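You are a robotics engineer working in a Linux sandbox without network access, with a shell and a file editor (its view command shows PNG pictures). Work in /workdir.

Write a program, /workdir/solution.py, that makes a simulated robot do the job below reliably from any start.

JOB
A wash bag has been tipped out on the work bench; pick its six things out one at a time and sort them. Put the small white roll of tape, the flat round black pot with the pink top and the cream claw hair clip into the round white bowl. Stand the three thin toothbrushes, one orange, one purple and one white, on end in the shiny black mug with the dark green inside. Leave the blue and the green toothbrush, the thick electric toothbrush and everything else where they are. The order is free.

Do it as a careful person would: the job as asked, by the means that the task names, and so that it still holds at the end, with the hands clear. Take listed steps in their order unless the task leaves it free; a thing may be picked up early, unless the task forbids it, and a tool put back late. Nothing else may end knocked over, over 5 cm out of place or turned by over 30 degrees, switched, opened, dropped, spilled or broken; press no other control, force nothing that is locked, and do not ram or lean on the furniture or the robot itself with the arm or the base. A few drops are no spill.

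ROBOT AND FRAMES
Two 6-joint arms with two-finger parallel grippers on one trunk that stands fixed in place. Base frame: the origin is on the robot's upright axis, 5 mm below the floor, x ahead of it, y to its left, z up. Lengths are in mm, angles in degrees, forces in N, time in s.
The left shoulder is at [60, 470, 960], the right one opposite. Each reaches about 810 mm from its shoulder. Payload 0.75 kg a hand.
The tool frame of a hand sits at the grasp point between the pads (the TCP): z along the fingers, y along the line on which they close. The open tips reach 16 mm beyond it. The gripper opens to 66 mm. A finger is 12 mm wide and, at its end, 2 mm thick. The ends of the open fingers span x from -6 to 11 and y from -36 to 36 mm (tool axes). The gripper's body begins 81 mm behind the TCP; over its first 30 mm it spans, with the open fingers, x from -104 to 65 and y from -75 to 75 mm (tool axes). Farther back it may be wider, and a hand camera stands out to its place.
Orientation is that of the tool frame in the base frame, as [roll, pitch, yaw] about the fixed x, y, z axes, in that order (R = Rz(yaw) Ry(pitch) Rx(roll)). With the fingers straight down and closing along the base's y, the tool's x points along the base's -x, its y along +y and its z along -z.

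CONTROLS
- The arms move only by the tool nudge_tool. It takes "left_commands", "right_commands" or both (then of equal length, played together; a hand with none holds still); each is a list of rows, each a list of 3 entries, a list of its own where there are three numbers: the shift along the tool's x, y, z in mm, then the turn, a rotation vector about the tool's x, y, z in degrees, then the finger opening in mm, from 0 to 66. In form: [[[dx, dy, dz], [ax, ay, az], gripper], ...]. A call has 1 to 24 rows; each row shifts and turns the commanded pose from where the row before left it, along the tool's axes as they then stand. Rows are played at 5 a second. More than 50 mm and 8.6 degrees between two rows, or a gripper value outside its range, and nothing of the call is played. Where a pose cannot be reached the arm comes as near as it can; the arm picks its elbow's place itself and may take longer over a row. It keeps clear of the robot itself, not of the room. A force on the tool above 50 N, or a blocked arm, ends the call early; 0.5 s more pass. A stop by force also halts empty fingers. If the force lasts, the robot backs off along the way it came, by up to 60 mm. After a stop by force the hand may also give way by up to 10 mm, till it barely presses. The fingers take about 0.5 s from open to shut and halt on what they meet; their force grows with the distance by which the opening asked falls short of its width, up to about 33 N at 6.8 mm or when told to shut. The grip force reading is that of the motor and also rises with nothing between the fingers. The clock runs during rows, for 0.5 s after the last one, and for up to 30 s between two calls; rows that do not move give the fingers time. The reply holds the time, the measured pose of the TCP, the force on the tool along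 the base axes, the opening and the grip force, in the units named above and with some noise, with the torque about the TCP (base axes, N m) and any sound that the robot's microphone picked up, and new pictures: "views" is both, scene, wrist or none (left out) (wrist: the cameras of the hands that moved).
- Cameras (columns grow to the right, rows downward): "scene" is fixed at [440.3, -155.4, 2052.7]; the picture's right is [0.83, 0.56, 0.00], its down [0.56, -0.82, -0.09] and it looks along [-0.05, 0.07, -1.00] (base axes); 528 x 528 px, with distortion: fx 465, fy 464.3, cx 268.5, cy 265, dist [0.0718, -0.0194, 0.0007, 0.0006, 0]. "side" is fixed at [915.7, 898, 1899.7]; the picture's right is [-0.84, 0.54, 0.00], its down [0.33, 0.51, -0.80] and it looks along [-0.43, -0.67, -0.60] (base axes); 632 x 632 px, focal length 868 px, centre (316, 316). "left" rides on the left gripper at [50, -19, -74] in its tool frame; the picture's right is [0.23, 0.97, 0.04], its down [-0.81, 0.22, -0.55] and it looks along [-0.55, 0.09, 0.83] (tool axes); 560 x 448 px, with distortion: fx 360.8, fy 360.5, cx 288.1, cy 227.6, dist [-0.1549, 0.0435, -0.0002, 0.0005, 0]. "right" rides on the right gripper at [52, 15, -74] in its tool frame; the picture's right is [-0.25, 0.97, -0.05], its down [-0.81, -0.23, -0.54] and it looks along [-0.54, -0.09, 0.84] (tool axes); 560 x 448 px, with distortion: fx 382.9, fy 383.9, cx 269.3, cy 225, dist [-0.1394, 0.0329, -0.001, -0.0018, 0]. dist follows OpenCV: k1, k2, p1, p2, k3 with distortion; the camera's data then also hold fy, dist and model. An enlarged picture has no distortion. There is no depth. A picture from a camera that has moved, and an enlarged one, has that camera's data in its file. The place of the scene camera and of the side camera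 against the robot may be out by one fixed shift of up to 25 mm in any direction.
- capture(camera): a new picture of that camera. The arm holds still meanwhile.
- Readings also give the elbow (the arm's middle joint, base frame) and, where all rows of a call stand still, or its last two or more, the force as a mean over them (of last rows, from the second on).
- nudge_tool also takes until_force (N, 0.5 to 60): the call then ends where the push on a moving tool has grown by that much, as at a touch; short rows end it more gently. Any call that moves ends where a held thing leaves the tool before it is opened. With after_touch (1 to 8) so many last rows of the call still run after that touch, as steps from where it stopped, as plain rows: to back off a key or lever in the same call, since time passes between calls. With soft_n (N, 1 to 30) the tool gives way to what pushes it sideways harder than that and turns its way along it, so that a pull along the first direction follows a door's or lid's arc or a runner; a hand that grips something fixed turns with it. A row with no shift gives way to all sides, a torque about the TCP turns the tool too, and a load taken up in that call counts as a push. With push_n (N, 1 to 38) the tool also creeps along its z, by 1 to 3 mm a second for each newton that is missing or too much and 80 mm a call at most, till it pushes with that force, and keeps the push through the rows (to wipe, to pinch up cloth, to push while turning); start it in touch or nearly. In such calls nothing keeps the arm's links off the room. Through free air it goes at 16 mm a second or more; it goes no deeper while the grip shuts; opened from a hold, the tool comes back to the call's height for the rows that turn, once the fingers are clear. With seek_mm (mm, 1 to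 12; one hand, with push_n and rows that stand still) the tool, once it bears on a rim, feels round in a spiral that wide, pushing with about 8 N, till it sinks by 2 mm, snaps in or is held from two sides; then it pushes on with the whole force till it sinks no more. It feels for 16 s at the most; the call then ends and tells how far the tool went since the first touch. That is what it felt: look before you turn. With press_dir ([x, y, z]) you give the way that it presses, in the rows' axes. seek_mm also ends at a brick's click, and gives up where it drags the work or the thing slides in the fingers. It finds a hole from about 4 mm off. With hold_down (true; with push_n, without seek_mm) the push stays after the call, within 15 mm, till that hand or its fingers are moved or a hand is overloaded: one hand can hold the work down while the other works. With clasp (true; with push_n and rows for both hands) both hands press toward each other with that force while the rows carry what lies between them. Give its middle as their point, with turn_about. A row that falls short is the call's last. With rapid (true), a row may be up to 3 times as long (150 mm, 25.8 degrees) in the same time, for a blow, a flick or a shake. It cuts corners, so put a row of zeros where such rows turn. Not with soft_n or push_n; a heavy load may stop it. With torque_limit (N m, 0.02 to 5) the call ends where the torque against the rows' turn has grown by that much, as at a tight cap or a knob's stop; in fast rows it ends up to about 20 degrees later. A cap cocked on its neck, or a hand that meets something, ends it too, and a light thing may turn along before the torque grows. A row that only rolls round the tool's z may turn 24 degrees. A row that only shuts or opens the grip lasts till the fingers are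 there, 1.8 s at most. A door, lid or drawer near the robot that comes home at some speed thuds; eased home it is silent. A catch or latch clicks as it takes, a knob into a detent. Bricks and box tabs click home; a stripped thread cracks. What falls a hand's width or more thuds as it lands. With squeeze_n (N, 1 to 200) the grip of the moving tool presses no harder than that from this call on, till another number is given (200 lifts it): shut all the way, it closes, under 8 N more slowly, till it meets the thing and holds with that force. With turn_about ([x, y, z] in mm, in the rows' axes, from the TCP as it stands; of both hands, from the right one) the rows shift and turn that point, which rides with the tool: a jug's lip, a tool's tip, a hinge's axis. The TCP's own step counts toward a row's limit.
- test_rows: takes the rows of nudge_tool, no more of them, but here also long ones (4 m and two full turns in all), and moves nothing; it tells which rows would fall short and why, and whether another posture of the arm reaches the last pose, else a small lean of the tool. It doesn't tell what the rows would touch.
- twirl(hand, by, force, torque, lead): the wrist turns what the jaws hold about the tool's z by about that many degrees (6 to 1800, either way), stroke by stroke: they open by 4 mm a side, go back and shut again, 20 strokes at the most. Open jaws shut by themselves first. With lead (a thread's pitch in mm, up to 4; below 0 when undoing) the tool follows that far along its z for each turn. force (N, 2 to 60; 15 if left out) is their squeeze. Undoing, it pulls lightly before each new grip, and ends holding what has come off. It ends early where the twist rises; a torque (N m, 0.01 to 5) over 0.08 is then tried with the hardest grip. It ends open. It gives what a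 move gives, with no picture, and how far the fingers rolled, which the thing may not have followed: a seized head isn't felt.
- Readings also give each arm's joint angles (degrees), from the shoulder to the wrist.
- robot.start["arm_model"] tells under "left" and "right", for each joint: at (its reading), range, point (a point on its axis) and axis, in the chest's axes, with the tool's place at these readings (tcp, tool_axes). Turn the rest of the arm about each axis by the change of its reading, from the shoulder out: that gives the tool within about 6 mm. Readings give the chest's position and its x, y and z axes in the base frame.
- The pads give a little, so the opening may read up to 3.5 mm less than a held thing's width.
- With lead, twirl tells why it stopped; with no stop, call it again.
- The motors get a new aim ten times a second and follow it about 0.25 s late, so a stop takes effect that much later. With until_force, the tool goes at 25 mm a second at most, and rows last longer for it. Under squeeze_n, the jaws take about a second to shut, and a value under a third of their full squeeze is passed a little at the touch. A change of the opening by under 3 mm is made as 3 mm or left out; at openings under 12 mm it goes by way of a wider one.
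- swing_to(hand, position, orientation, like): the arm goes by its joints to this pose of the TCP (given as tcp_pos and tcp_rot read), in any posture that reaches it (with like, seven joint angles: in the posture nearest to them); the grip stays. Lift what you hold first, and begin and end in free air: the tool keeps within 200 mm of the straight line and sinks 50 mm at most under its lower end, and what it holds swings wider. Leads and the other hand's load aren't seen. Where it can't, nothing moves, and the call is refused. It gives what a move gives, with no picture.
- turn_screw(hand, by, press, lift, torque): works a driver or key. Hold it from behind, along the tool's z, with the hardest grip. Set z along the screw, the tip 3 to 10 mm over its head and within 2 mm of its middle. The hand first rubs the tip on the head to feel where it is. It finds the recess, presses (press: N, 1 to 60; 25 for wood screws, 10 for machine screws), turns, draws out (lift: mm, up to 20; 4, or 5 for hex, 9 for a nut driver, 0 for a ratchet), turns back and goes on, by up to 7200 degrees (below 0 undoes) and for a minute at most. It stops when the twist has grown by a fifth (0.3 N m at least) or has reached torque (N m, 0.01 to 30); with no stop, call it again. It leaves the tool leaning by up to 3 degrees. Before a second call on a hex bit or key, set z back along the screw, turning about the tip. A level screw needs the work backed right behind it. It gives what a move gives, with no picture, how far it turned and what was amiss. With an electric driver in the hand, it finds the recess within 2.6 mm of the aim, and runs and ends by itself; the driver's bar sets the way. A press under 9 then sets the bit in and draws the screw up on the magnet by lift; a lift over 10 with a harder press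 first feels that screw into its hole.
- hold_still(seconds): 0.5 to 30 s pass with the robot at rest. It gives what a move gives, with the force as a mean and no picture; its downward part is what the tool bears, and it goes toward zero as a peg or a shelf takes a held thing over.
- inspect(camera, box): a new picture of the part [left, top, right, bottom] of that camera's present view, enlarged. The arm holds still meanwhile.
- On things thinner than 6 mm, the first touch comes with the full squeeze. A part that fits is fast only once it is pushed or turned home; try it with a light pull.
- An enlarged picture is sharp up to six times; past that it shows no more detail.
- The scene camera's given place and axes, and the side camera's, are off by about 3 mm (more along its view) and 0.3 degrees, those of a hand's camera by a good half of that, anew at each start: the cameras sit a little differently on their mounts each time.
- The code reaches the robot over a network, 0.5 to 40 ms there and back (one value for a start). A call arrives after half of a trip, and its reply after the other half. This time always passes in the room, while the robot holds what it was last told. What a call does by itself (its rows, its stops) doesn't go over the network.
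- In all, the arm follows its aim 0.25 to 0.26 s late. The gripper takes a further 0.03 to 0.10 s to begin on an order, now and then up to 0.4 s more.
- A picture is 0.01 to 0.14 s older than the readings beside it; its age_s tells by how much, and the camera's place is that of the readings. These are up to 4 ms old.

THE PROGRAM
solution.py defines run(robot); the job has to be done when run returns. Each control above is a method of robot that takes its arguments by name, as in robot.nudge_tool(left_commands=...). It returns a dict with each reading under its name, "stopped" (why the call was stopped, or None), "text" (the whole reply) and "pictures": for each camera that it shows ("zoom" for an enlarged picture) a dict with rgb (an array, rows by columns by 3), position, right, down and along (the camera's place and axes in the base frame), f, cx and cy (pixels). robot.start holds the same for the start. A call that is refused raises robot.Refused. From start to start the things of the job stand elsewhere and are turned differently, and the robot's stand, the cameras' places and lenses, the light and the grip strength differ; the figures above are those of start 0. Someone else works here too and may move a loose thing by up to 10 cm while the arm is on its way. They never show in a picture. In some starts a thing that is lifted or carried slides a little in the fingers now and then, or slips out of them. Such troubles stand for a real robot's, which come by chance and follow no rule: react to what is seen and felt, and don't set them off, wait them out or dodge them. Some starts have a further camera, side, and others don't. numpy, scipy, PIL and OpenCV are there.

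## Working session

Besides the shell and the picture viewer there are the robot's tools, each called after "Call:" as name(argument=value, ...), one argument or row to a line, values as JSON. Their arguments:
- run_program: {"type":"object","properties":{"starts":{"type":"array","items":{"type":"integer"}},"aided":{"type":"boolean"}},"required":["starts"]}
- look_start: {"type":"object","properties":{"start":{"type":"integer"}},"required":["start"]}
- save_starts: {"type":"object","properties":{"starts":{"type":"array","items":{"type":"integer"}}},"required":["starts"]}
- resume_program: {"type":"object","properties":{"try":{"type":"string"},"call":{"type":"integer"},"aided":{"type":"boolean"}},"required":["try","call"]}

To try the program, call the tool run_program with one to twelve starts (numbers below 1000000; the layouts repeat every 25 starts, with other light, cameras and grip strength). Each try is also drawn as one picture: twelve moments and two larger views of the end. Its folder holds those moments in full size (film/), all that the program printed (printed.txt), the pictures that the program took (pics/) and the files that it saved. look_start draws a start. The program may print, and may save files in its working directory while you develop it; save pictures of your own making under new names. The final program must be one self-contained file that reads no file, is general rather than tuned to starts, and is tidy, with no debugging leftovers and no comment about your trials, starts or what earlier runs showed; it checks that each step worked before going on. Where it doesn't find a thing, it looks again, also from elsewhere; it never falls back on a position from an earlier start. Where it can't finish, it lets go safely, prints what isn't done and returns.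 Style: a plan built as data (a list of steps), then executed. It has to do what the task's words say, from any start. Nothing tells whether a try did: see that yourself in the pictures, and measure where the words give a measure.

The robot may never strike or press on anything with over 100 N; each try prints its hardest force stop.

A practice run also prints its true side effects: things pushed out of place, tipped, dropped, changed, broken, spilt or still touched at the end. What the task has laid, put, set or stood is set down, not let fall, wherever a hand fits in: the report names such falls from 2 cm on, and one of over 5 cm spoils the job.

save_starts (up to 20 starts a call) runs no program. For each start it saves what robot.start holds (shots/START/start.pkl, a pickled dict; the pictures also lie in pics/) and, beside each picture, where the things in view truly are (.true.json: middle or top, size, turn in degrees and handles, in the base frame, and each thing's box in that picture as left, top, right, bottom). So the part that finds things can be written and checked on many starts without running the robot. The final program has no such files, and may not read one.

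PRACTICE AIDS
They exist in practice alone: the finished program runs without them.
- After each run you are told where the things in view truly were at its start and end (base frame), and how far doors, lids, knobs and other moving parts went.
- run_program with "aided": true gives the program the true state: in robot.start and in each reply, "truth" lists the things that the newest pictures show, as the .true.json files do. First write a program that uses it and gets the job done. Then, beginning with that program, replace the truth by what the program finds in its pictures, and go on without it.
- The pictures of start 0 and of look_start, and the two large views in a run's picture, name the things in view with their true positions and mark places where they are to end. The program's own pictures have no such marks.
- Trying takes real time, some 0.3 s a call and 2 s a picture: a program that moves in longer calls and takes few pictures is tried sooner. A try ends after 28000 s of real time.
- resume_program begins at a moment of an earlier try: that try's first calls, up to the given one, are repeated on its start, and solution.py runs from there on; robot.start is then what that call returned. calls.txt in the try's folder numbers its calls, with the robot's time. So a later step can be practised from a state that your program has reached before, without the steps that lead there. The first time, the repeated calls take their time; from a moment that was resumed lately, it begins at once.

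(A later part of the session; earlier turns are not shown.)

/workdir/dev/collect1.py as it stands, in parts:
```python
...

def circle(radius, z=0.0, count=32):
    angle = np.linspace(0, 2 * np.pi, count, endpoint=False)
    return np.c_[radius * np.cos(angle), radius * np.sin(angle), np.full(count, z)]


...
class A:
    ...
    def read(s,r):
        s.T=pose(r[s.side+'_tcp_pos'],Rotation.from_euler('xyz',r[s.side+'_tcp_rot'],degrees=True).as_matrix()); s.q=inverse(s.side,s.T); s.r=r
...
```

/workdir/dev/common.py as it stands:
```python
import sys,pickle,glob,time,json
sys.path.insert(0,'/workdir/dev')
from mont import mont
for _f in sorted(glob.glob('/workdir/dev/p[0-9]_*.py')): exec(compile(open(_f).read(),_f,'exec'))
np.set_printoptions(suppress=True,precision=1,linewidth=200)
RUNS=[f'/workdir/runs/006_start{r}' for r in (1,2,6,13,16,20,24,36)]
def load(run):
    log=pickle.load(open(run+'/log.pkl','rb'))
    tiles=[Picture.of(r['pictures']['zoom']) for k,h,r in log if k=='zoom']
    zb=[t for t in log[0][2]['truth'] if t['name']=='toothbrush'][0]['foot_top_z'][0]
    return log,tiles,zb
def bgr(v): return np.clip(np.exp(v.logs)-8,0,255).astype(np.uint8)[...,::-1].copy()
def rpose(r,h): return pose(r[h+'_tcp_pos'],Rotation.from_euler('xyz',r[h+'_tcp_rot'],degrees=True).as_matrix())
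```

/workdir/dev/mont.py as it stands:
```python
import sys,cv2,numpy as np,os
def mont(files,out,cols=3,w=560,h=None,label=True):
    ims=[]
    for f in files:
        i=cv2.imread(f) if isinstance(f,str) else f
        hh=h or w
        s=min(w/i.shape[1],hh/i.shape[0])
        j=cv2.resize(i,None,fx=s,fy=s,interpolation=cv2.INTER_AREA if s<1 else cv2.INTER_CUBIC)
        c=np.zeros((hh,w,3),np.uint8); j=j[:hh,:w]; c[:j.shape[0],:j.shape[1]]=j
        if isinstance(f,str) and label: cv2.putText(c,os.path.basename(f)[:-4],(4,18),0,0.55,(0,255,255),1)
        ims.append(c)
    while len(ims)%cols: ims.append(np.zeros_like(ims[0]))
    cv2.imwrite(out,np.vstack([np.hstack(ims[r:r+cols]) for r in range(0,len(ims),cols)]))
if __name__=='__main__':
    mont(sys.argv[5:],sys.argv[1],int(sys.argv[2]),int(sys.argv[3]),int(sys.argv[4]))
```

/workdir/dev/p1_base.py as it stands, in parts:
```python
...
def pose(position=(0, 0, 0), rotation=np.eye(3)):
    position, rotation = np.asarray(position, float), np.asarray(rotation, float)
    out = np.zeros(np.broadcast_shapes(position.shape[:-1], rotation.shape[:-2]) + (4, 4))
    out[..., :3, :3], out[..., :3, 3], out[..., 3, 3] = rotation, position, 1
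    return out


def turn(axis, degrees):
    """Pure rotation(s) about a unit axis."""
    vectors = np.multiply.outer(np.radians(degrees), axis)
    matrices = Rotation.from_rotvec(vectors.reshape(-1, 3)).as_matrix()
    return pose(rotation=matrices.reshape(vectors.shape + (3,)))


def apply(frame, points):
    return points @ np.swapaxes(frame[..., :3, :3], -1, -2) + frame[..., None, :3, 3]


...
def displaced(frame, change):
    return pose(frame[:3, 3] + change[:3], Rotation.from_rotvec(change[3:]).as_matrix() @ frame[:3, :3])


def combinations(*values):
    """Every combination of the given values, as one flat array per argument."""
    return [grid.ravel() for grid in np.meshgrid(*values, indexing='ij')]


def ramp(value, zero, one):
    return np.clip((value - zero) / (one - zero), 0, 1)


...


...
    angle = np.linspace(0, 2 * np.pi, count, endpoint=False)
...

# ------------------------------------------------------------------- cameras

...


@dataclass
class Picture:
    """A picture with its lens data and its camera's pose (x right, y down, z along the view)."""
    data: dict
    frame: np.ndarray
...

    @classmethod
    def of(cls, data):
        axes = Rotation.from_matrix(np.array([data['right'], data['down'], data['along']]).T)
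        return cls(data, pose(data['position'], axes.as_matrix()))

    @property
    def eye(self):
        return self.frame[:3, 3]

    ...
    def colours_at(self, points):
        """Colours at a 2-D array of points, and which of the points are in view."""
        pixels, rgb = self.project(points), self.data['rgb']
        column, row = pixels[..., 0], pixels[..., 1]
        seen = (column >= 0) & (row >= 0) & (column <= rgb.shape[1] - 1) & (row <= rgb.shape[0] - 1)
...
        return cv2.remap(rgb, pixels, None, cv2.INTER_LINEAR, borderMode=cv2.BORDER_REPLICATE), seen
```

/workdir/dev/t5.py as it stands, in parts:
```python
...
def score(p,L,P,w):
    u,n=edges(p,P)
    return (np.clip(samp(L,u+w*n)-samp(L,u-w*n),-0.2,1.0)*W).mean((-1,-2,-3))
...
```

View /workdir/pics/a.png

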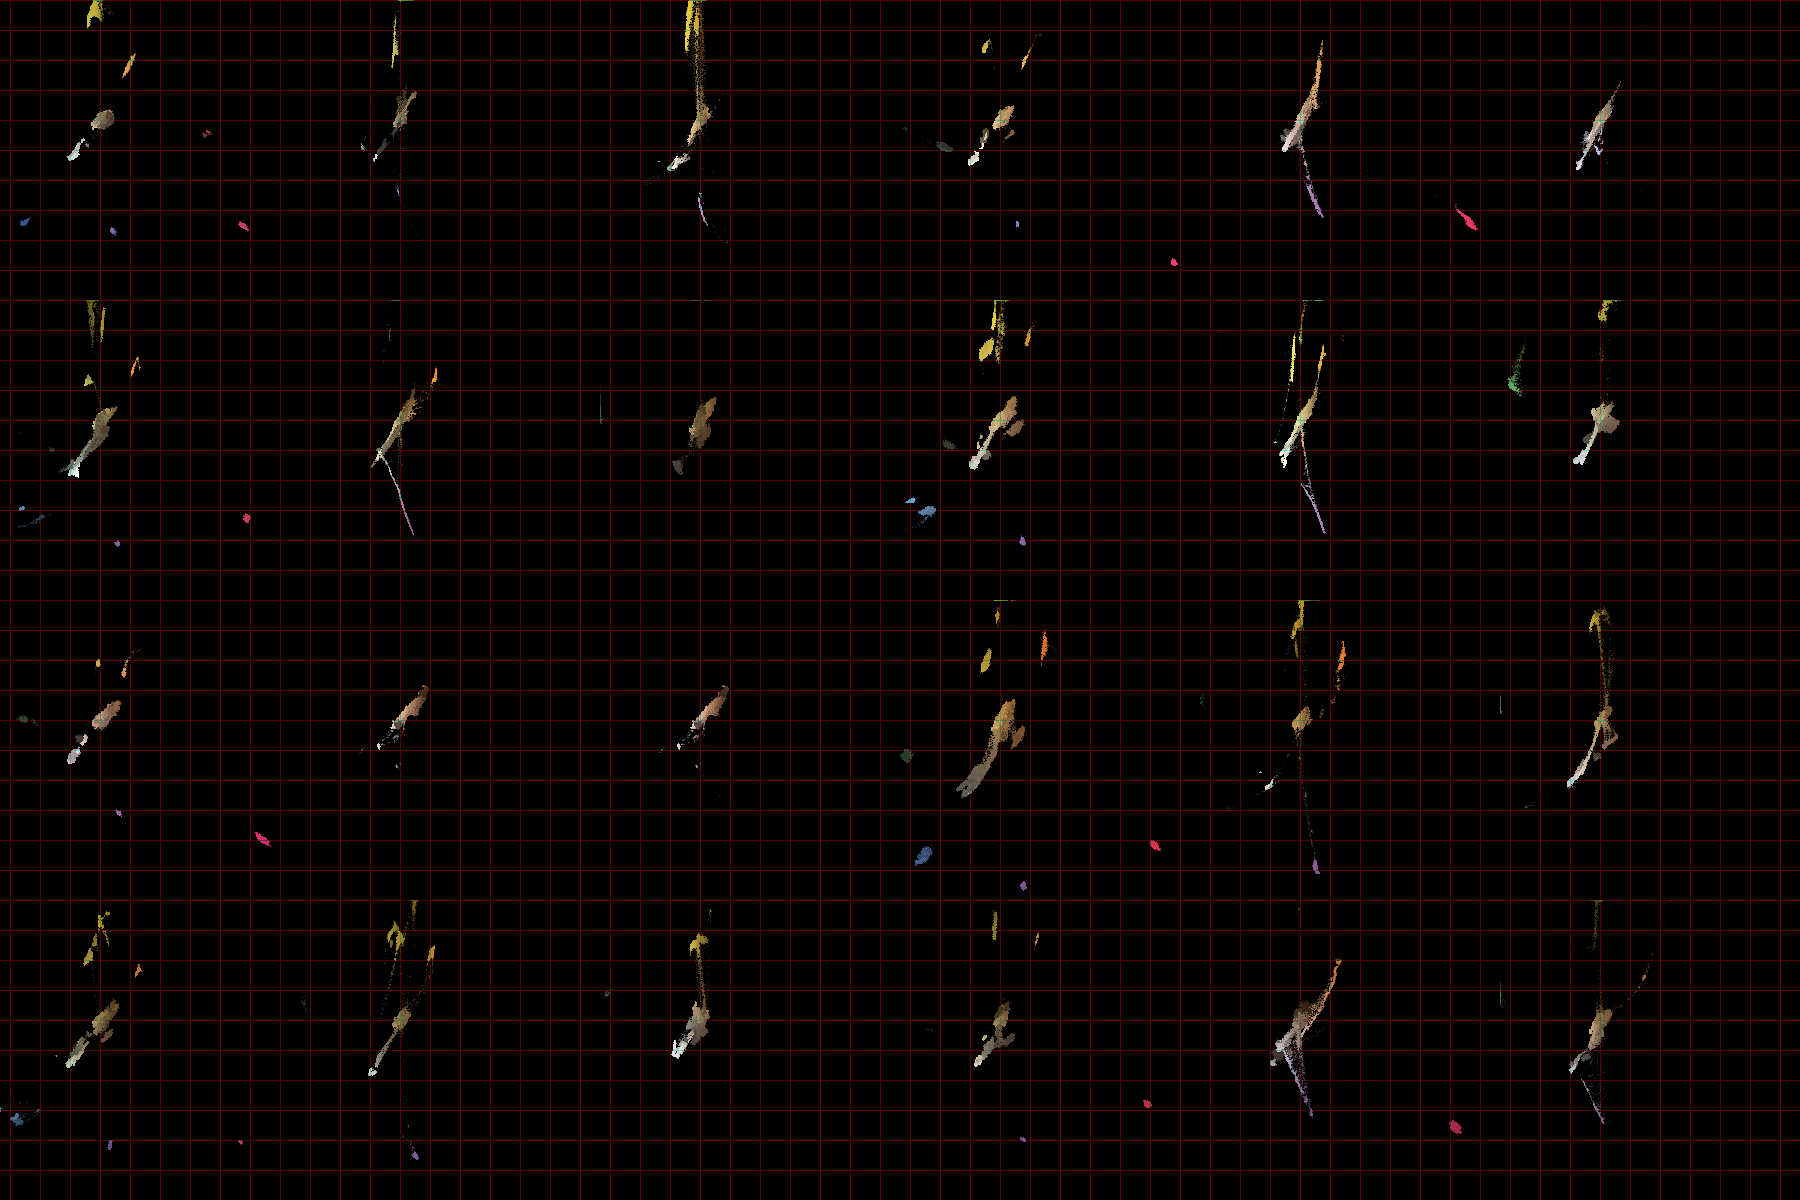

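```bash
cd /workdir
cat > dev/p2_view.py <<'EOF'


def blur(image, sigma):
    """Gaussian blur; wide ones are done on a shrunken copy."""
    image = np.asarray(image, np.float32)
    shrink = int(sigma // 3)
    if shrink < 2:
        return cv2.GaussianBlur(image, (0, 0), sigma)
    small = cv2.resize(image, None, fx=1 / shrink, fy=1 / shrink, interpolation=cv2.INTER_AREA)
    return cv2.resize(cv2.GaussianBlur(small, (0, 0), sigma / shrink), image.shape[1::-1])


def local_mean(image, mask, sigma):
    """Blur that takes in the masked cells only; it fades to zero far from them."""
    weight = mask.astype(np.float32).reshape(mask.shape + (1,) * (image.ndim - 2))
    return blur(image * weight, sigma) / np.maximum(blur(mask, sigma).reshape(weight.shape), 0.02)


def shrunk(mask, cells):
    kernel = cv2.getStructuringElement(cv2.MORPH_ELLIPSE, (2 * cells + 1,) * 2)
    return cv2.erode(mask.astype(np.uint8), kernel) > 0


def grown(mask, cells):
    return ~shrunk(~mask, cells)


def paint(canvas, corners, value):
    """Fill the convex hull of some (row, column) points."""
    hull = cv2.convexHull(np.round(corners.reshape(-1, 2)[:, ::-1].clip(-2000, 3000) * 16).astype(np.int32))
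    cv2.fillConvexPoly(canvas, hull, value, shift=4)


class TopView:
    """Pictures from one eye laid flat on the bench top: rows run along x, columns along y."""

    def __init__(self, pictures, level, area, cell=1.0):
        self.eye, self.level, self.cell = pictures[0].eye, level, cell
        self.corner = np.array(area[0], float)
        x, y = np.meshgrid(*(np.arange(low, high, cell) for low, high in zip(*area)), indexing='ij')
        self.points = np.stack([x, y, np.full(x.shape, level)], axis=-1)
        self.logs = np.zeros(self.points.shape, np.float32)
        self.seen = np.zeros(x.shape, bool)
        for picture in pictures:
            colours, seen = picture.colours_at(self.points)
            logs = np.log(colours.astype(np.float32) + 8)
            shared = seen & self.seen
            if shared.sum() > 100:
                logs += np.median((self.logs - logs)[shared], axis=0)
            np.copyto(self.logs, logs, where=seen[..., None])
            self.seen |= seen

    def cells(self, points):
        """Fractional row and column at which points in space appear."""
        stretch = (self.eye[2] - self.level) / np.maximum(self.eye[2] - points[..., 2:], 1)
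        return (self.eye[:2] + (points[..., :2] - self.eye[:2]) * stretch - self.corner) / self.cell

    def point(self, cell, height):
        """The point at a height above the bench that appears at a cell."""
        flat = self.corner + np.asarray(cell) * self.cell
        return np.r_[flat + (self.eye[:2] - flat) * height / (self.eye[2] - self.level), self.level + height]

    def sample(self, layer, points):
        """A layer's values where the points appear; zero outside the view."""
        return map_coordinates(layer, np.moveaxis(self.cells(points), -1, 0), np.float32, order=1)


class BenchView(TopView):
    """A top view in which the bench, its bare wood and the colours of the things are told apart.

    Colours are taken relative to the wood nearby, which cancels the light's tint and strength.
    """

    def __init__(self, pictures, level, area):
        super().__init__(pictures, level, area)
        logs = local_mean(self.logs, self.seen, 0.7)
        rough = blur(np.abs(logs - local_mean(logs, self.seen, 2)).max(axis=-1) * self.seen, 1.5)
        tone = logs @ np.array([[1, -1, 0], [0, 1, -1], [1 / 3] * 3], np.float32).T
        likely = self.seen & (self.points[..., 0] > EDGE_RANGE[1]) & (np.abs(self.points[..., 1]) < 500)
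        smooth = self.seen & (rough < 0.015 + 2.5 * np.median(rough[likely]))
        tone -= np.median(tone[likely][::7], axis=0)
        self.bench = self.beyond_edge(ramp(self.unlike_wood(tone), 2.0, 1.0))
        for tolerance, reach in ((1.4, 60), (1.0, 25)):
            wood = smooth & self.bench & (self.unlike_wood(tone) < tolerance)
            tone -= local_mean(tone, shrunk(wood, 2), reach)
        self.wood = smooth & self.bench & (self.unlike_wood(tone) < 1.2)
        red, yellow, light = np.moveaxis(tone, -1, 0)
        warmth, hue = 0.55 * red + 0.83 * yellow, 0.83 * red - 0.55 * yellow
        colours = {
            'white': ramp(warmth, -0.08, -0.24) * ramp(warmth, -0.85, -0.65) * ramp(np.abs(hue), 0.3, 0.18)
            * ramp(light, -0.3, 0.0),
            'bristle': ramp(red, -0.05, -0.17) * ramp(yellow, -0.05, -0.2),
            'cream': ramp(red, -0.02, -0.11) * ramp(yellow, 0.15, 0.0) * ramp(warmth, -0.6, -0.4)
            * ramp(light, -0.3, 0.0),
            'orange': ramp(red, 0.03, 0.14) * ramp(yellow, 0.08, 0.28) * ramp(light, -0.9, -0.6),
            'purple': ramp(yellow, -0.15, -0.5) * ramp(hue, 0.1, 0.3) * ramp(red, 0.6, 0.4),
            'pink': ramp(red, 0.35, 0.7) * ramp(yellow, -0.15, -0.4),
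            'yellow': ramp(yellow, 0.1, 0.25) * ramp(red, -0.35, -0.2),
            'dark': ramp(light, -0.4, -0.9) * ramp(warmth, 0.1, -0.05) * ramp(yellow, -0.8, -0.6),
            'grey': ramp(light, 0.25, -0.05) * ramp(red, -0.5, -0.35) * ramp(warmth, 0.0, -0.1),
        }
        self.colours = {name: layer * self.seen for name, layer in colours.items()}

    @staticmethod
    def unlike_wood(tone):
        """About one at the limit of what grain and shadows do to the wood's tone."""
        spread = np.array([[0.5, 0.87, 0], [0.87, -0.5, 0], [0, 0, 1]]) / [[0.14], [0.065], [0.75]]
        return np.linalg.norm(tone @ spread.T.astype(np.float32), axis=-1)

    def beyond_edge(self, woody):
        """The cells beyond the straight line that best parts the floor from the wood."""
        woody, inner = blur(woody, 3), shrunk(self.seen, 8)
        step = np.gradient(woody, axis=0) * inner
        offset, slope = combinations(np.arange(*EDGE_RANGE, 2), np.arange(-0.35, 0.35, 0.005))
        y = np.arange(-600, 600, 20)
        lines = np.stack(np.broadcast_arrays(offset[:, None] + slope[:, None] * y, y, self.level), axis=-1)
        best = self.sample(step, lines).sum(axis=1).argmax()
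        return self.points[..., 0] > offset[best] + slope[best] * self.points[..., 1]
EOF
python3 - <<'EOF'
import re
s=open('/workdir/dev/p1_base.py').read()
s=s.replace('''def circle(radius, z=0.0, count=32):''','''def ramp(value, zero, one):
    return np.clip((value - zero) / (one - zero), 0, 1)


def climb(score, steps):
    """The offsets near zero at which a score is highest, searched with the given first steps."""
    simplex = np.vstack([np.zeros(len(steps)), np.eye(len(steps))])
    options = {'initial_simplex': simplex, 'xatol': 0.05, 'fatol': np.inf, 'maxfev': 300}
    return minimize(lambda x: -score(x * steps), simplex[0], method='Nelder-Mead', options=options).x * steps


def circle(radius, z=0.0, count=48):''')
s=s.replace('''    data: dict
    frame: np.ndarray

''','''    data: dict
    frame: np.ndarray
    hidden: np.ndarray = None

''')
s=s.replace('''        return cv2.remap(rgb, pixels''','''        if self.hidden is not None:
            seen &= cv2.remap(self.hidden, pixels, None, cv2.INTER_NEAREST) == 0
        return cv2.remap(rgb, pixels''')
s=s.replace('''# ------------------------------------------------------------------- cameras
''','''# ------------------------------------------------------------------- cameras

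WORK_AREA = ((190, -660), (790, 540))
EDGE_RANGE = (200, 420)

''')
open('/workdir/dev/p1_base.py','w').write(s)
EOF
cat > dev/p3_things.py <<'EOF'


# -------------------------------------------------------------------- things
# A shape is a list of (colour, piece). A piece is convex and spans two outlines with equally many
# corners. The origin is the middle of the underside; a brush's head points along x.

def drum(lower, upper):
    """A round piece between two (radius, height) rings."""
    return np.array([circle(*lower), circle(*upper)])


def bar(*ends):
    """A piece along x between two (x, half width, bottom, top) sections."""
    return np.array([[[x, y, z] for y in (-half, half) for z in (low, high)] for x, half, low, high in ends])


def rib(x, half, *ends):
    """A 4 mm thick strip across x between two (y, z) points."""
    along = np.subtract(*ends)
    across = 2 * np.array([0, along[1], -along[0]]) / np.linalg.norm(along)
    return np.array([[np.r_[x + dx, end] + side * across for dx in (-half, 0, half) for side in (-1, 1)]
                     for end in ends])


def brush_shape(colour):
    sections = [(-92, 4, 1, 8), (-39, 7, 0, 9.5), (20, 6, 0, 9), (58, 2.7, 1, 6)]
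    head = bar((60, 6, 0, 6), (92, 6, 0, 6)), bar((65, 5, 5, 15), (92, 5, 5, 15))
    return [(colour, bar(*ends)) for ends in zip(sections, sections[1:])] + [('bristle', p) for p in head]


def clip_shape():
    half = [rib(0, 27, (1.2, 23), (5.8, 23)), rib(0, 14, (4, 24), (12, 37))]
    for x in (-20.5, -5, 11, 26.5):
        half += [rib(x, 2, (4, 23), (17, 13)), rib(x, 2, (17, 13), (-7, 2))]
    return [('cream', piece * (side, side, 1)) for piece in half for side in (-1, 1)]


BRUSHES = ('orange toothbrush', 'purple toothbrush', 'white toothbrush')
SHAPES = {
    'bowl': [('white', drum((46, 0), (75, 61.5)))],
    'mug': [(None, drum((41, 0), (46.5, 100))), ('dark', drum((45, 100), (46.5, 100)))],
    'pot': [('dark', drum((27.5, 0), (27.5, 17))), ('pink', drum((0, 18.7), (22.5, 18.7)))],
    'tape': [('white', drum((21, 0), (20.5, 16.5))), ('grey', drum((0, 16.5), (10, 16.5)))],
    **{name: brush_shape(name.split()[0]) for name in BRUSHES},
    'clip': clip_shape(),
}
SEARCH_YAWS = {'clip': range(0, 180, 15), **{name: range(0, 360, 6) for name in BRUSHES}}
SCALE_RANGE = (0.82, 1.22)


@dataclass
class Thing:
    name: str
    frame: np.ndarray
    scale: float = 1.0

    @property
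    def place(self):
        return self.frame[:3, 3]

    def pieces(self):
        return [(colour, apply(self.frame, piece * self.scale)) for colour, piece in SHAPES[self.name]]

    def cloud(self):
        """Points on the surface, a few millimetres apart."""
        return np.vstack([np.linspace(*piece, int(np.abs(piece[1] - piece[0]).max() / 5) + 2).reshape(-1, 3)
                          for _, piece in self.pieces()])

    def nudged(self, dx, dy, yaw=0.0, growth=0.0):
        frame = displaced(self.frame, np.array([dx, dy, 0, 0, 0, np.radians(yaw)]))
        return Thing(self.name, frame, float(np.clip(self.scale + growth, *SCALE_RANGE)))


def silhouette(view, thing, margin=0):
    """Where a thing shows in a view: the first cell of a window, and a mask for each colour."""
    pieces = [(colour, view.cells(piece.reshape(-1, 3))) for colour, piece in thing.pieces()]
    corners = np.vstack([cells for _, cells in pieces]).clip(-200, np.add(view.seen.shape, 200))
    first = np.floor(corners.min(axis=0)).astype(int) - margin
    canvas = np.zeros(np.ceil(corners.max(axis=0)).astype(int) + margin + 1 - first, np.uint8)
    labels = {}
    for colour, cells in pieces:
        paint(canvas, cells - first, labels.setdefault(colour, len(labels) + 1))
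    return first, {colour: canvas == label for colour, label in labels.items()}


def window(layer, first, shape):
    """A part of a layer, with zeros where it sticks out."""
    shift = np.float32([[1, 0, -first[1]], [0, 1, -first[0]]])
    return cv2.warpAffine(layer, shift, shape[::-1], flags=cv2.INTER_NEAREST)


def covered(view, things):
    canvas = np.zeros(view.seen.shape, np.uint8)
    for thing in things:
        for _, piece in thing.pieces():
            paint(canvas, view.cells(piece), 1)
    return canvas > 0


def contrast_kernels(view, thing):
    """For each colour, weights that compare its share within the thing with that just around it."""
    first, masks = silhouette(view, thing, margin=9)
    masks = {colour: mask for colour, mask in masks.items() if colour and mask.any()}
    outside = ~grown(np.any(list(masks.values()), axis=0), 1)
    kernels = {}
    for colour, mask in masks.items():
        halo = grown(mask, 8) & outside
        kernels[colour] = (mask / mask.sum() - halo / max(halo.sum(), mask.sum() / 4)).astype(np.float32)
    return first, kernels


def likeness(view, colours, thing):
    """From zero to one: how well the colours around a thing's supposed place bear it out."""
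    first, kernels = contrast_kernels(view, thing)
    shares = [np.sum(window(colours[colour], first, kernel.shape) * kernel) for colour, kernel in kernels.items()]
    return np.prod(np.maximum(shares, 0)) ** (1 / len(shares))


def fitted(view, colours, thing):
    """The thing shifted, turned and sized to cover its colours best."""
    def cover(change):
        first, masks = silhouette(view, thing.nudged(*change))
        return sum(np.sum(window(colours[colour], first, mask.shape)[mask] - 0.45)
                   for colour, mask in masks.items() if colour)

    for _ in range(2):
        thing = thing.nudged(*climb(cover, np.array([3, 3, 4, 0.05])))
    return thing


def candidates(view, colours, name, count=4):
    """The likeliest rough poses of a thing anywhere on the bench."""
    def halved(image):
        return cv2.resize(image, None, fx=0.5, fy=0.5, interpolation=cv2.INTER_AREA)

    layers = {colour: halved(colours[colour]) for colour in {colour for colour, _ in SHAPES[name] if colour}}
    under_eye = pose(np.r_[view.eye[:2], view.level])
    trials = [Thing(name, under_eye @ turn(Z, yaw)) for yaw in SEARCH_YAWS.get(name, ())]
    trials = trials or [Thing(name, under_eye, scale) for scale in (0.9, 1.0, 1.1)]
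    scores = []
    for trial in trials:
        shares = [cv2.filter2D(layers[colour], -1, halved(kernel) * 4, borderType=cv2.BORDER_CONSTANT)
                  for colour, kernel in contrast_kernels(view, trial)[1].items()]
        scores.append(np.prod(np.maximum(shares, 0), axis=0))
    best, which = np.max(scores, axis=0) * halved(view.bench.astype(np.float32)), np.argmax(scores, axis=0)
    height = SHAPES[name][-1][1][..., 2].max()
    found = []
    for _ in range(count):
        cell = np.unravel_index(best.argmax(), best.shape)
        trial = trials[which[cell]]
        place = view.point(np.multiply(cell, 2), height) - height * Z
        found.append(replace(trial, frame=pose(place, trial.frame[:3, :3])))
        cv2.circle(best, (int(cell[1]), int(cell[0])), 10, 0, -1)
    return found
EOF
cat > dev/t7.py <<'EOF'
exec(open('/workdir/dev/common.py').read())
TN={'bowl':'washing bowl','mug':'tooth mug','pot':'gel pot','tape':'tape roll','clip':'hair clip'}
SZ={'bowl':150,'mug':93,'pot':55,'tape':42,'clip':56}
ims=[]
for run in RUNS:
    log,tiles,zb=load(run); t=time.time()
    v=BenchView(tiles,zb,WORK_AREA); t1=time.time()-t
    col=dict(v.colours); im=bgr(v); im[~v.wood]=im[~v.wood]*0.8+[0,0,50]; im[~v.bench]//=2
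    out=[]
    for name in SHAPES:
        C=[fitted(v,col,c) for c in candidates(v,col,name,3)]
        S=[likeness(v,col,c) for c in C]; b=C[int(np.argmax(S))]
        m=grown(covered(v,[b]),1)
        col={k:np.where(m,np.float32(0.0),l) for k,l in col.items()}
        im[m&~shrunk(m,1)]=(0,255,0)
        tr=min([t for t in log[0][2]['truth'] if t['name']==TN.get(name,'toothbrush')] or [dict(centre=[0,0,0],size=[0])],key=lambda t:np.linalg.norm(t['centre'][:2]-b.place[:2]))
        S2=[s for s,c in zip(S,C) if np.linalg.norm(c.place-b.place)>25]+[0]
        out.append((name[:4],max(S),max(S2),b.place[:2]-tr['centre'][:2],b.scale*SZ.get(name,184)-tr['size'][0]))
    med=np.median([o[3] for o in out],0)
    print(run[-7:],'%.1f %.1f'%(t1,time.time()-t),' '.join('%s %.2f/%.2f(%.0f,%.0f;%.0f)'%(o[0],o[1],o[2],*(o[3]-med),o[4]) for o in out))
    ims.append(im)
mont(ims[:4],'pics/a.png',2,950,475)
mont(ims[4:],'pics/b.png',2,950,475)
EOF
python3 dev/t7.py
```

```text
_start1 0.5 4.3 bowl 0.98/0.00(1,1;-1) mug 0.96/0.00(1,-1;-2) pot 0.83/0.00(-1,-1;-1) tape 0.96/0.39(-1,0;-2) oran 0.77/0.00(-1,3;-14) purp 0.79/0.00(1,1;-8) whit 0.90/0.00(1,-0;-4) clip 0.79/0.56(-1,-6;-2)
_start2 0.4 4.0 bowl 0.99/0.00(1,3;2) mug 0.87/0.00(-0,-9;-0) pot 0.80/0.00(-2,-1;-0) tape 0.92/0.49(1,0;-0) oran 0.80/0.00(-1,4;-12) purp 0.73/0.00(0,1;-10) whit 0.89/0.00(1,-0;-5) clip 0.79/0.58(-7,-6;-1)
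_start6 0.4 4.0 bowl 1.00/0.00(-0,2;1) mug 0.94/0.00(0,-4;-1) pot 0.84/0.00(-1,1;-1) tape 0.92/0.59(0,-1;-1) oran 0.70/0.00(-1,7;-21) purp 0.88/0.00(0,1;-3) whit 0.92/0.00(2,-1;-2) clip 0.72/0.58(-0,-8;-1)
start13 0.4 3.9 bowl 1.00/0.00(-0,1;1) mug 0.94/0.00(-1,-4;-1) pot 0.79/0.00(-1,-0;-1) tape 0.90/0.32(1,-1;0) oran 0.80/0.00(-1,2;-7) purp 0.85/0.00(0,0;-3) whit 0.86/0.00(0,-0;-4) clip 0.77/0.58(3,2;-1)
start16 0.4 3.9 bowl 0.99/0.00(-1,2;2) mug 0.94/0.00(-1,-8;-0) pot 0.81/0.00(-2,-2;-0) tape 0.89/0.63(2,-4;-2) oran 0.73/0.00(-1,4;-21) purp 0.65/0.00(1,1;-12) whit 0.77/0.00(1,-1;-10) clip 0.74/0.51(1,1;-2)
start20 0.4 3.9 bowl 0.99/0.00(-2,2;2) mug 0.87/0.00(1,-5;-4) pot 0.74/0.00(-1,1;-1) tape 0.84/0.74(-1,-1;-1) oran 0.81/0.00(-0,-0;-4) purp 0.90/0.00(1,-1;-0) whit 0.89/0.00(0,0;-1) clip 0.83/0.50(1,4;-1)
start24 0.4 3.8 bowl 0.91/0.00(2,2;0) mug 0.91/0.00(-2,-5;-2) pot 0.73/0.28(-1,0;-1) tape 0.92/0.55(-0,-2;-1) oran 0.62/0.00(0,5;-22) purp 0.87/0.00(0,-0;-4) whit 0.90/0.00(0,-4;-10) clip 0.75/0.64(-5,2;-1)
start36 0.4 4.0 bowl 1.00/0.00(1,1;-0) mug 0.96/0.00(-1,-5;-3) pot 0.83/0.00(-0,-1;-1) tape 0.97/0.44(-1,-3;-2) oran 0.70/0.00(-1,5;-20) purp 0.82/0.00(0,1;-11) whit 0.86/0.00(0,-1;-7) clip 0.73/0.56(2,2;-1)
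```

View /workdir/pics/b.png

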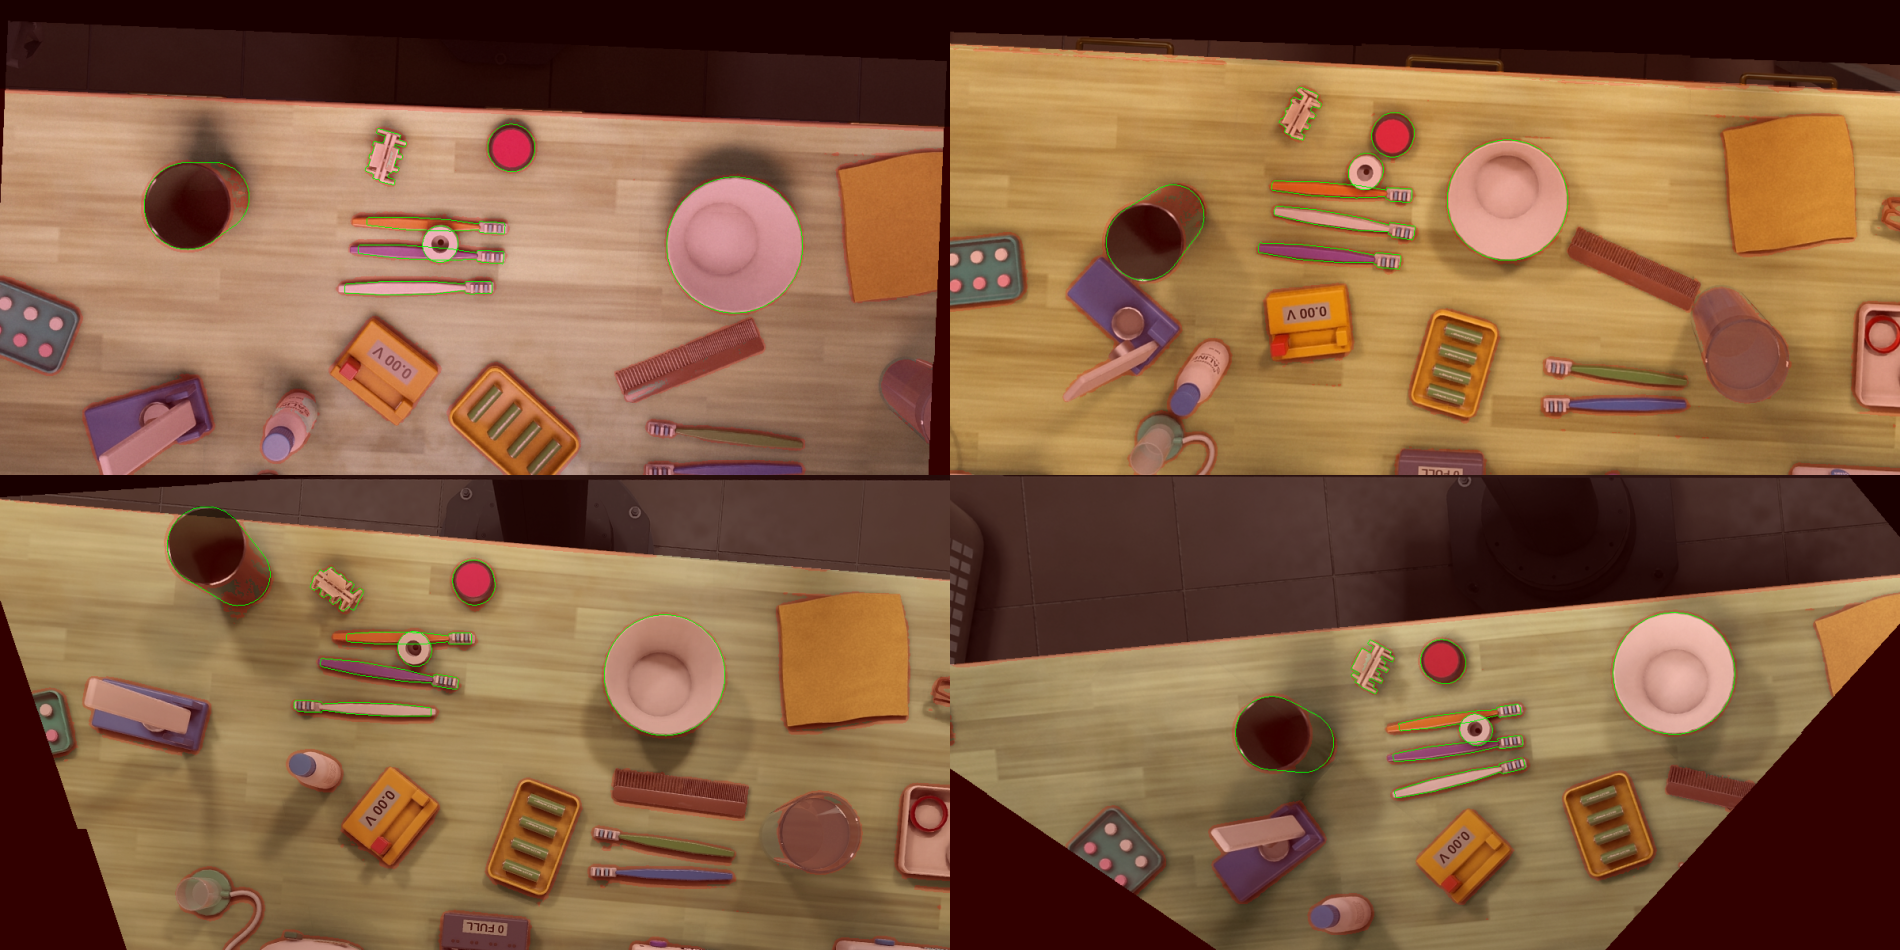

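```bash
cd /workdir && cat > dev/t7.py <<'EOF'
exec(open('/workdir/dev/common.py').read())
TN={'bowl':'washing bowl','mug':'tooth mug','pot':'gel pot','tape':'tape roll','clip':'hair clip'}
SZ={'bowl':150,'mug':93,'pot':55,'tape':42,'clip':56}
ims=[]
for run in RUNS:
    log,tiles,zb=load(run); t=time.time()
    v=BenchView(tiles,zb,WORK_AREA); t1=time.time()-t
    col=dict(v.colours)
    for name in ('tape','clip'):
        C=[fitted(v,col,c) for c in candidates(v,col,name,4)]
        S=[likeness(v,col,c) for c in C]
        for i in np.argsort(S)[::-1][:3]:
            im=bgr(v); c=v.cells(C[i].place+[0,0,15]).astype(int)
            w=lambda a: cv2.resize(window(a,c-45,(90,90)),None,fx=1.7,fy=1.7)
            a=w(im); cv2.putText(a,'%.2f'%S[i],(2,14),0,0.5,(0,255,255),1)
            b=w((np.dstack([col['grey' if name=='tape' else 'cream'],col['white' if name=='tape' else 'cream'],covered(v,[C[i]])*0.7])*255).astype(np.uint8))
            ims+=[a,b]
mont(ims,'pics/a.png',12,153,153)
EOF
python3 dev/t7.py
```

```text
(no output)
```

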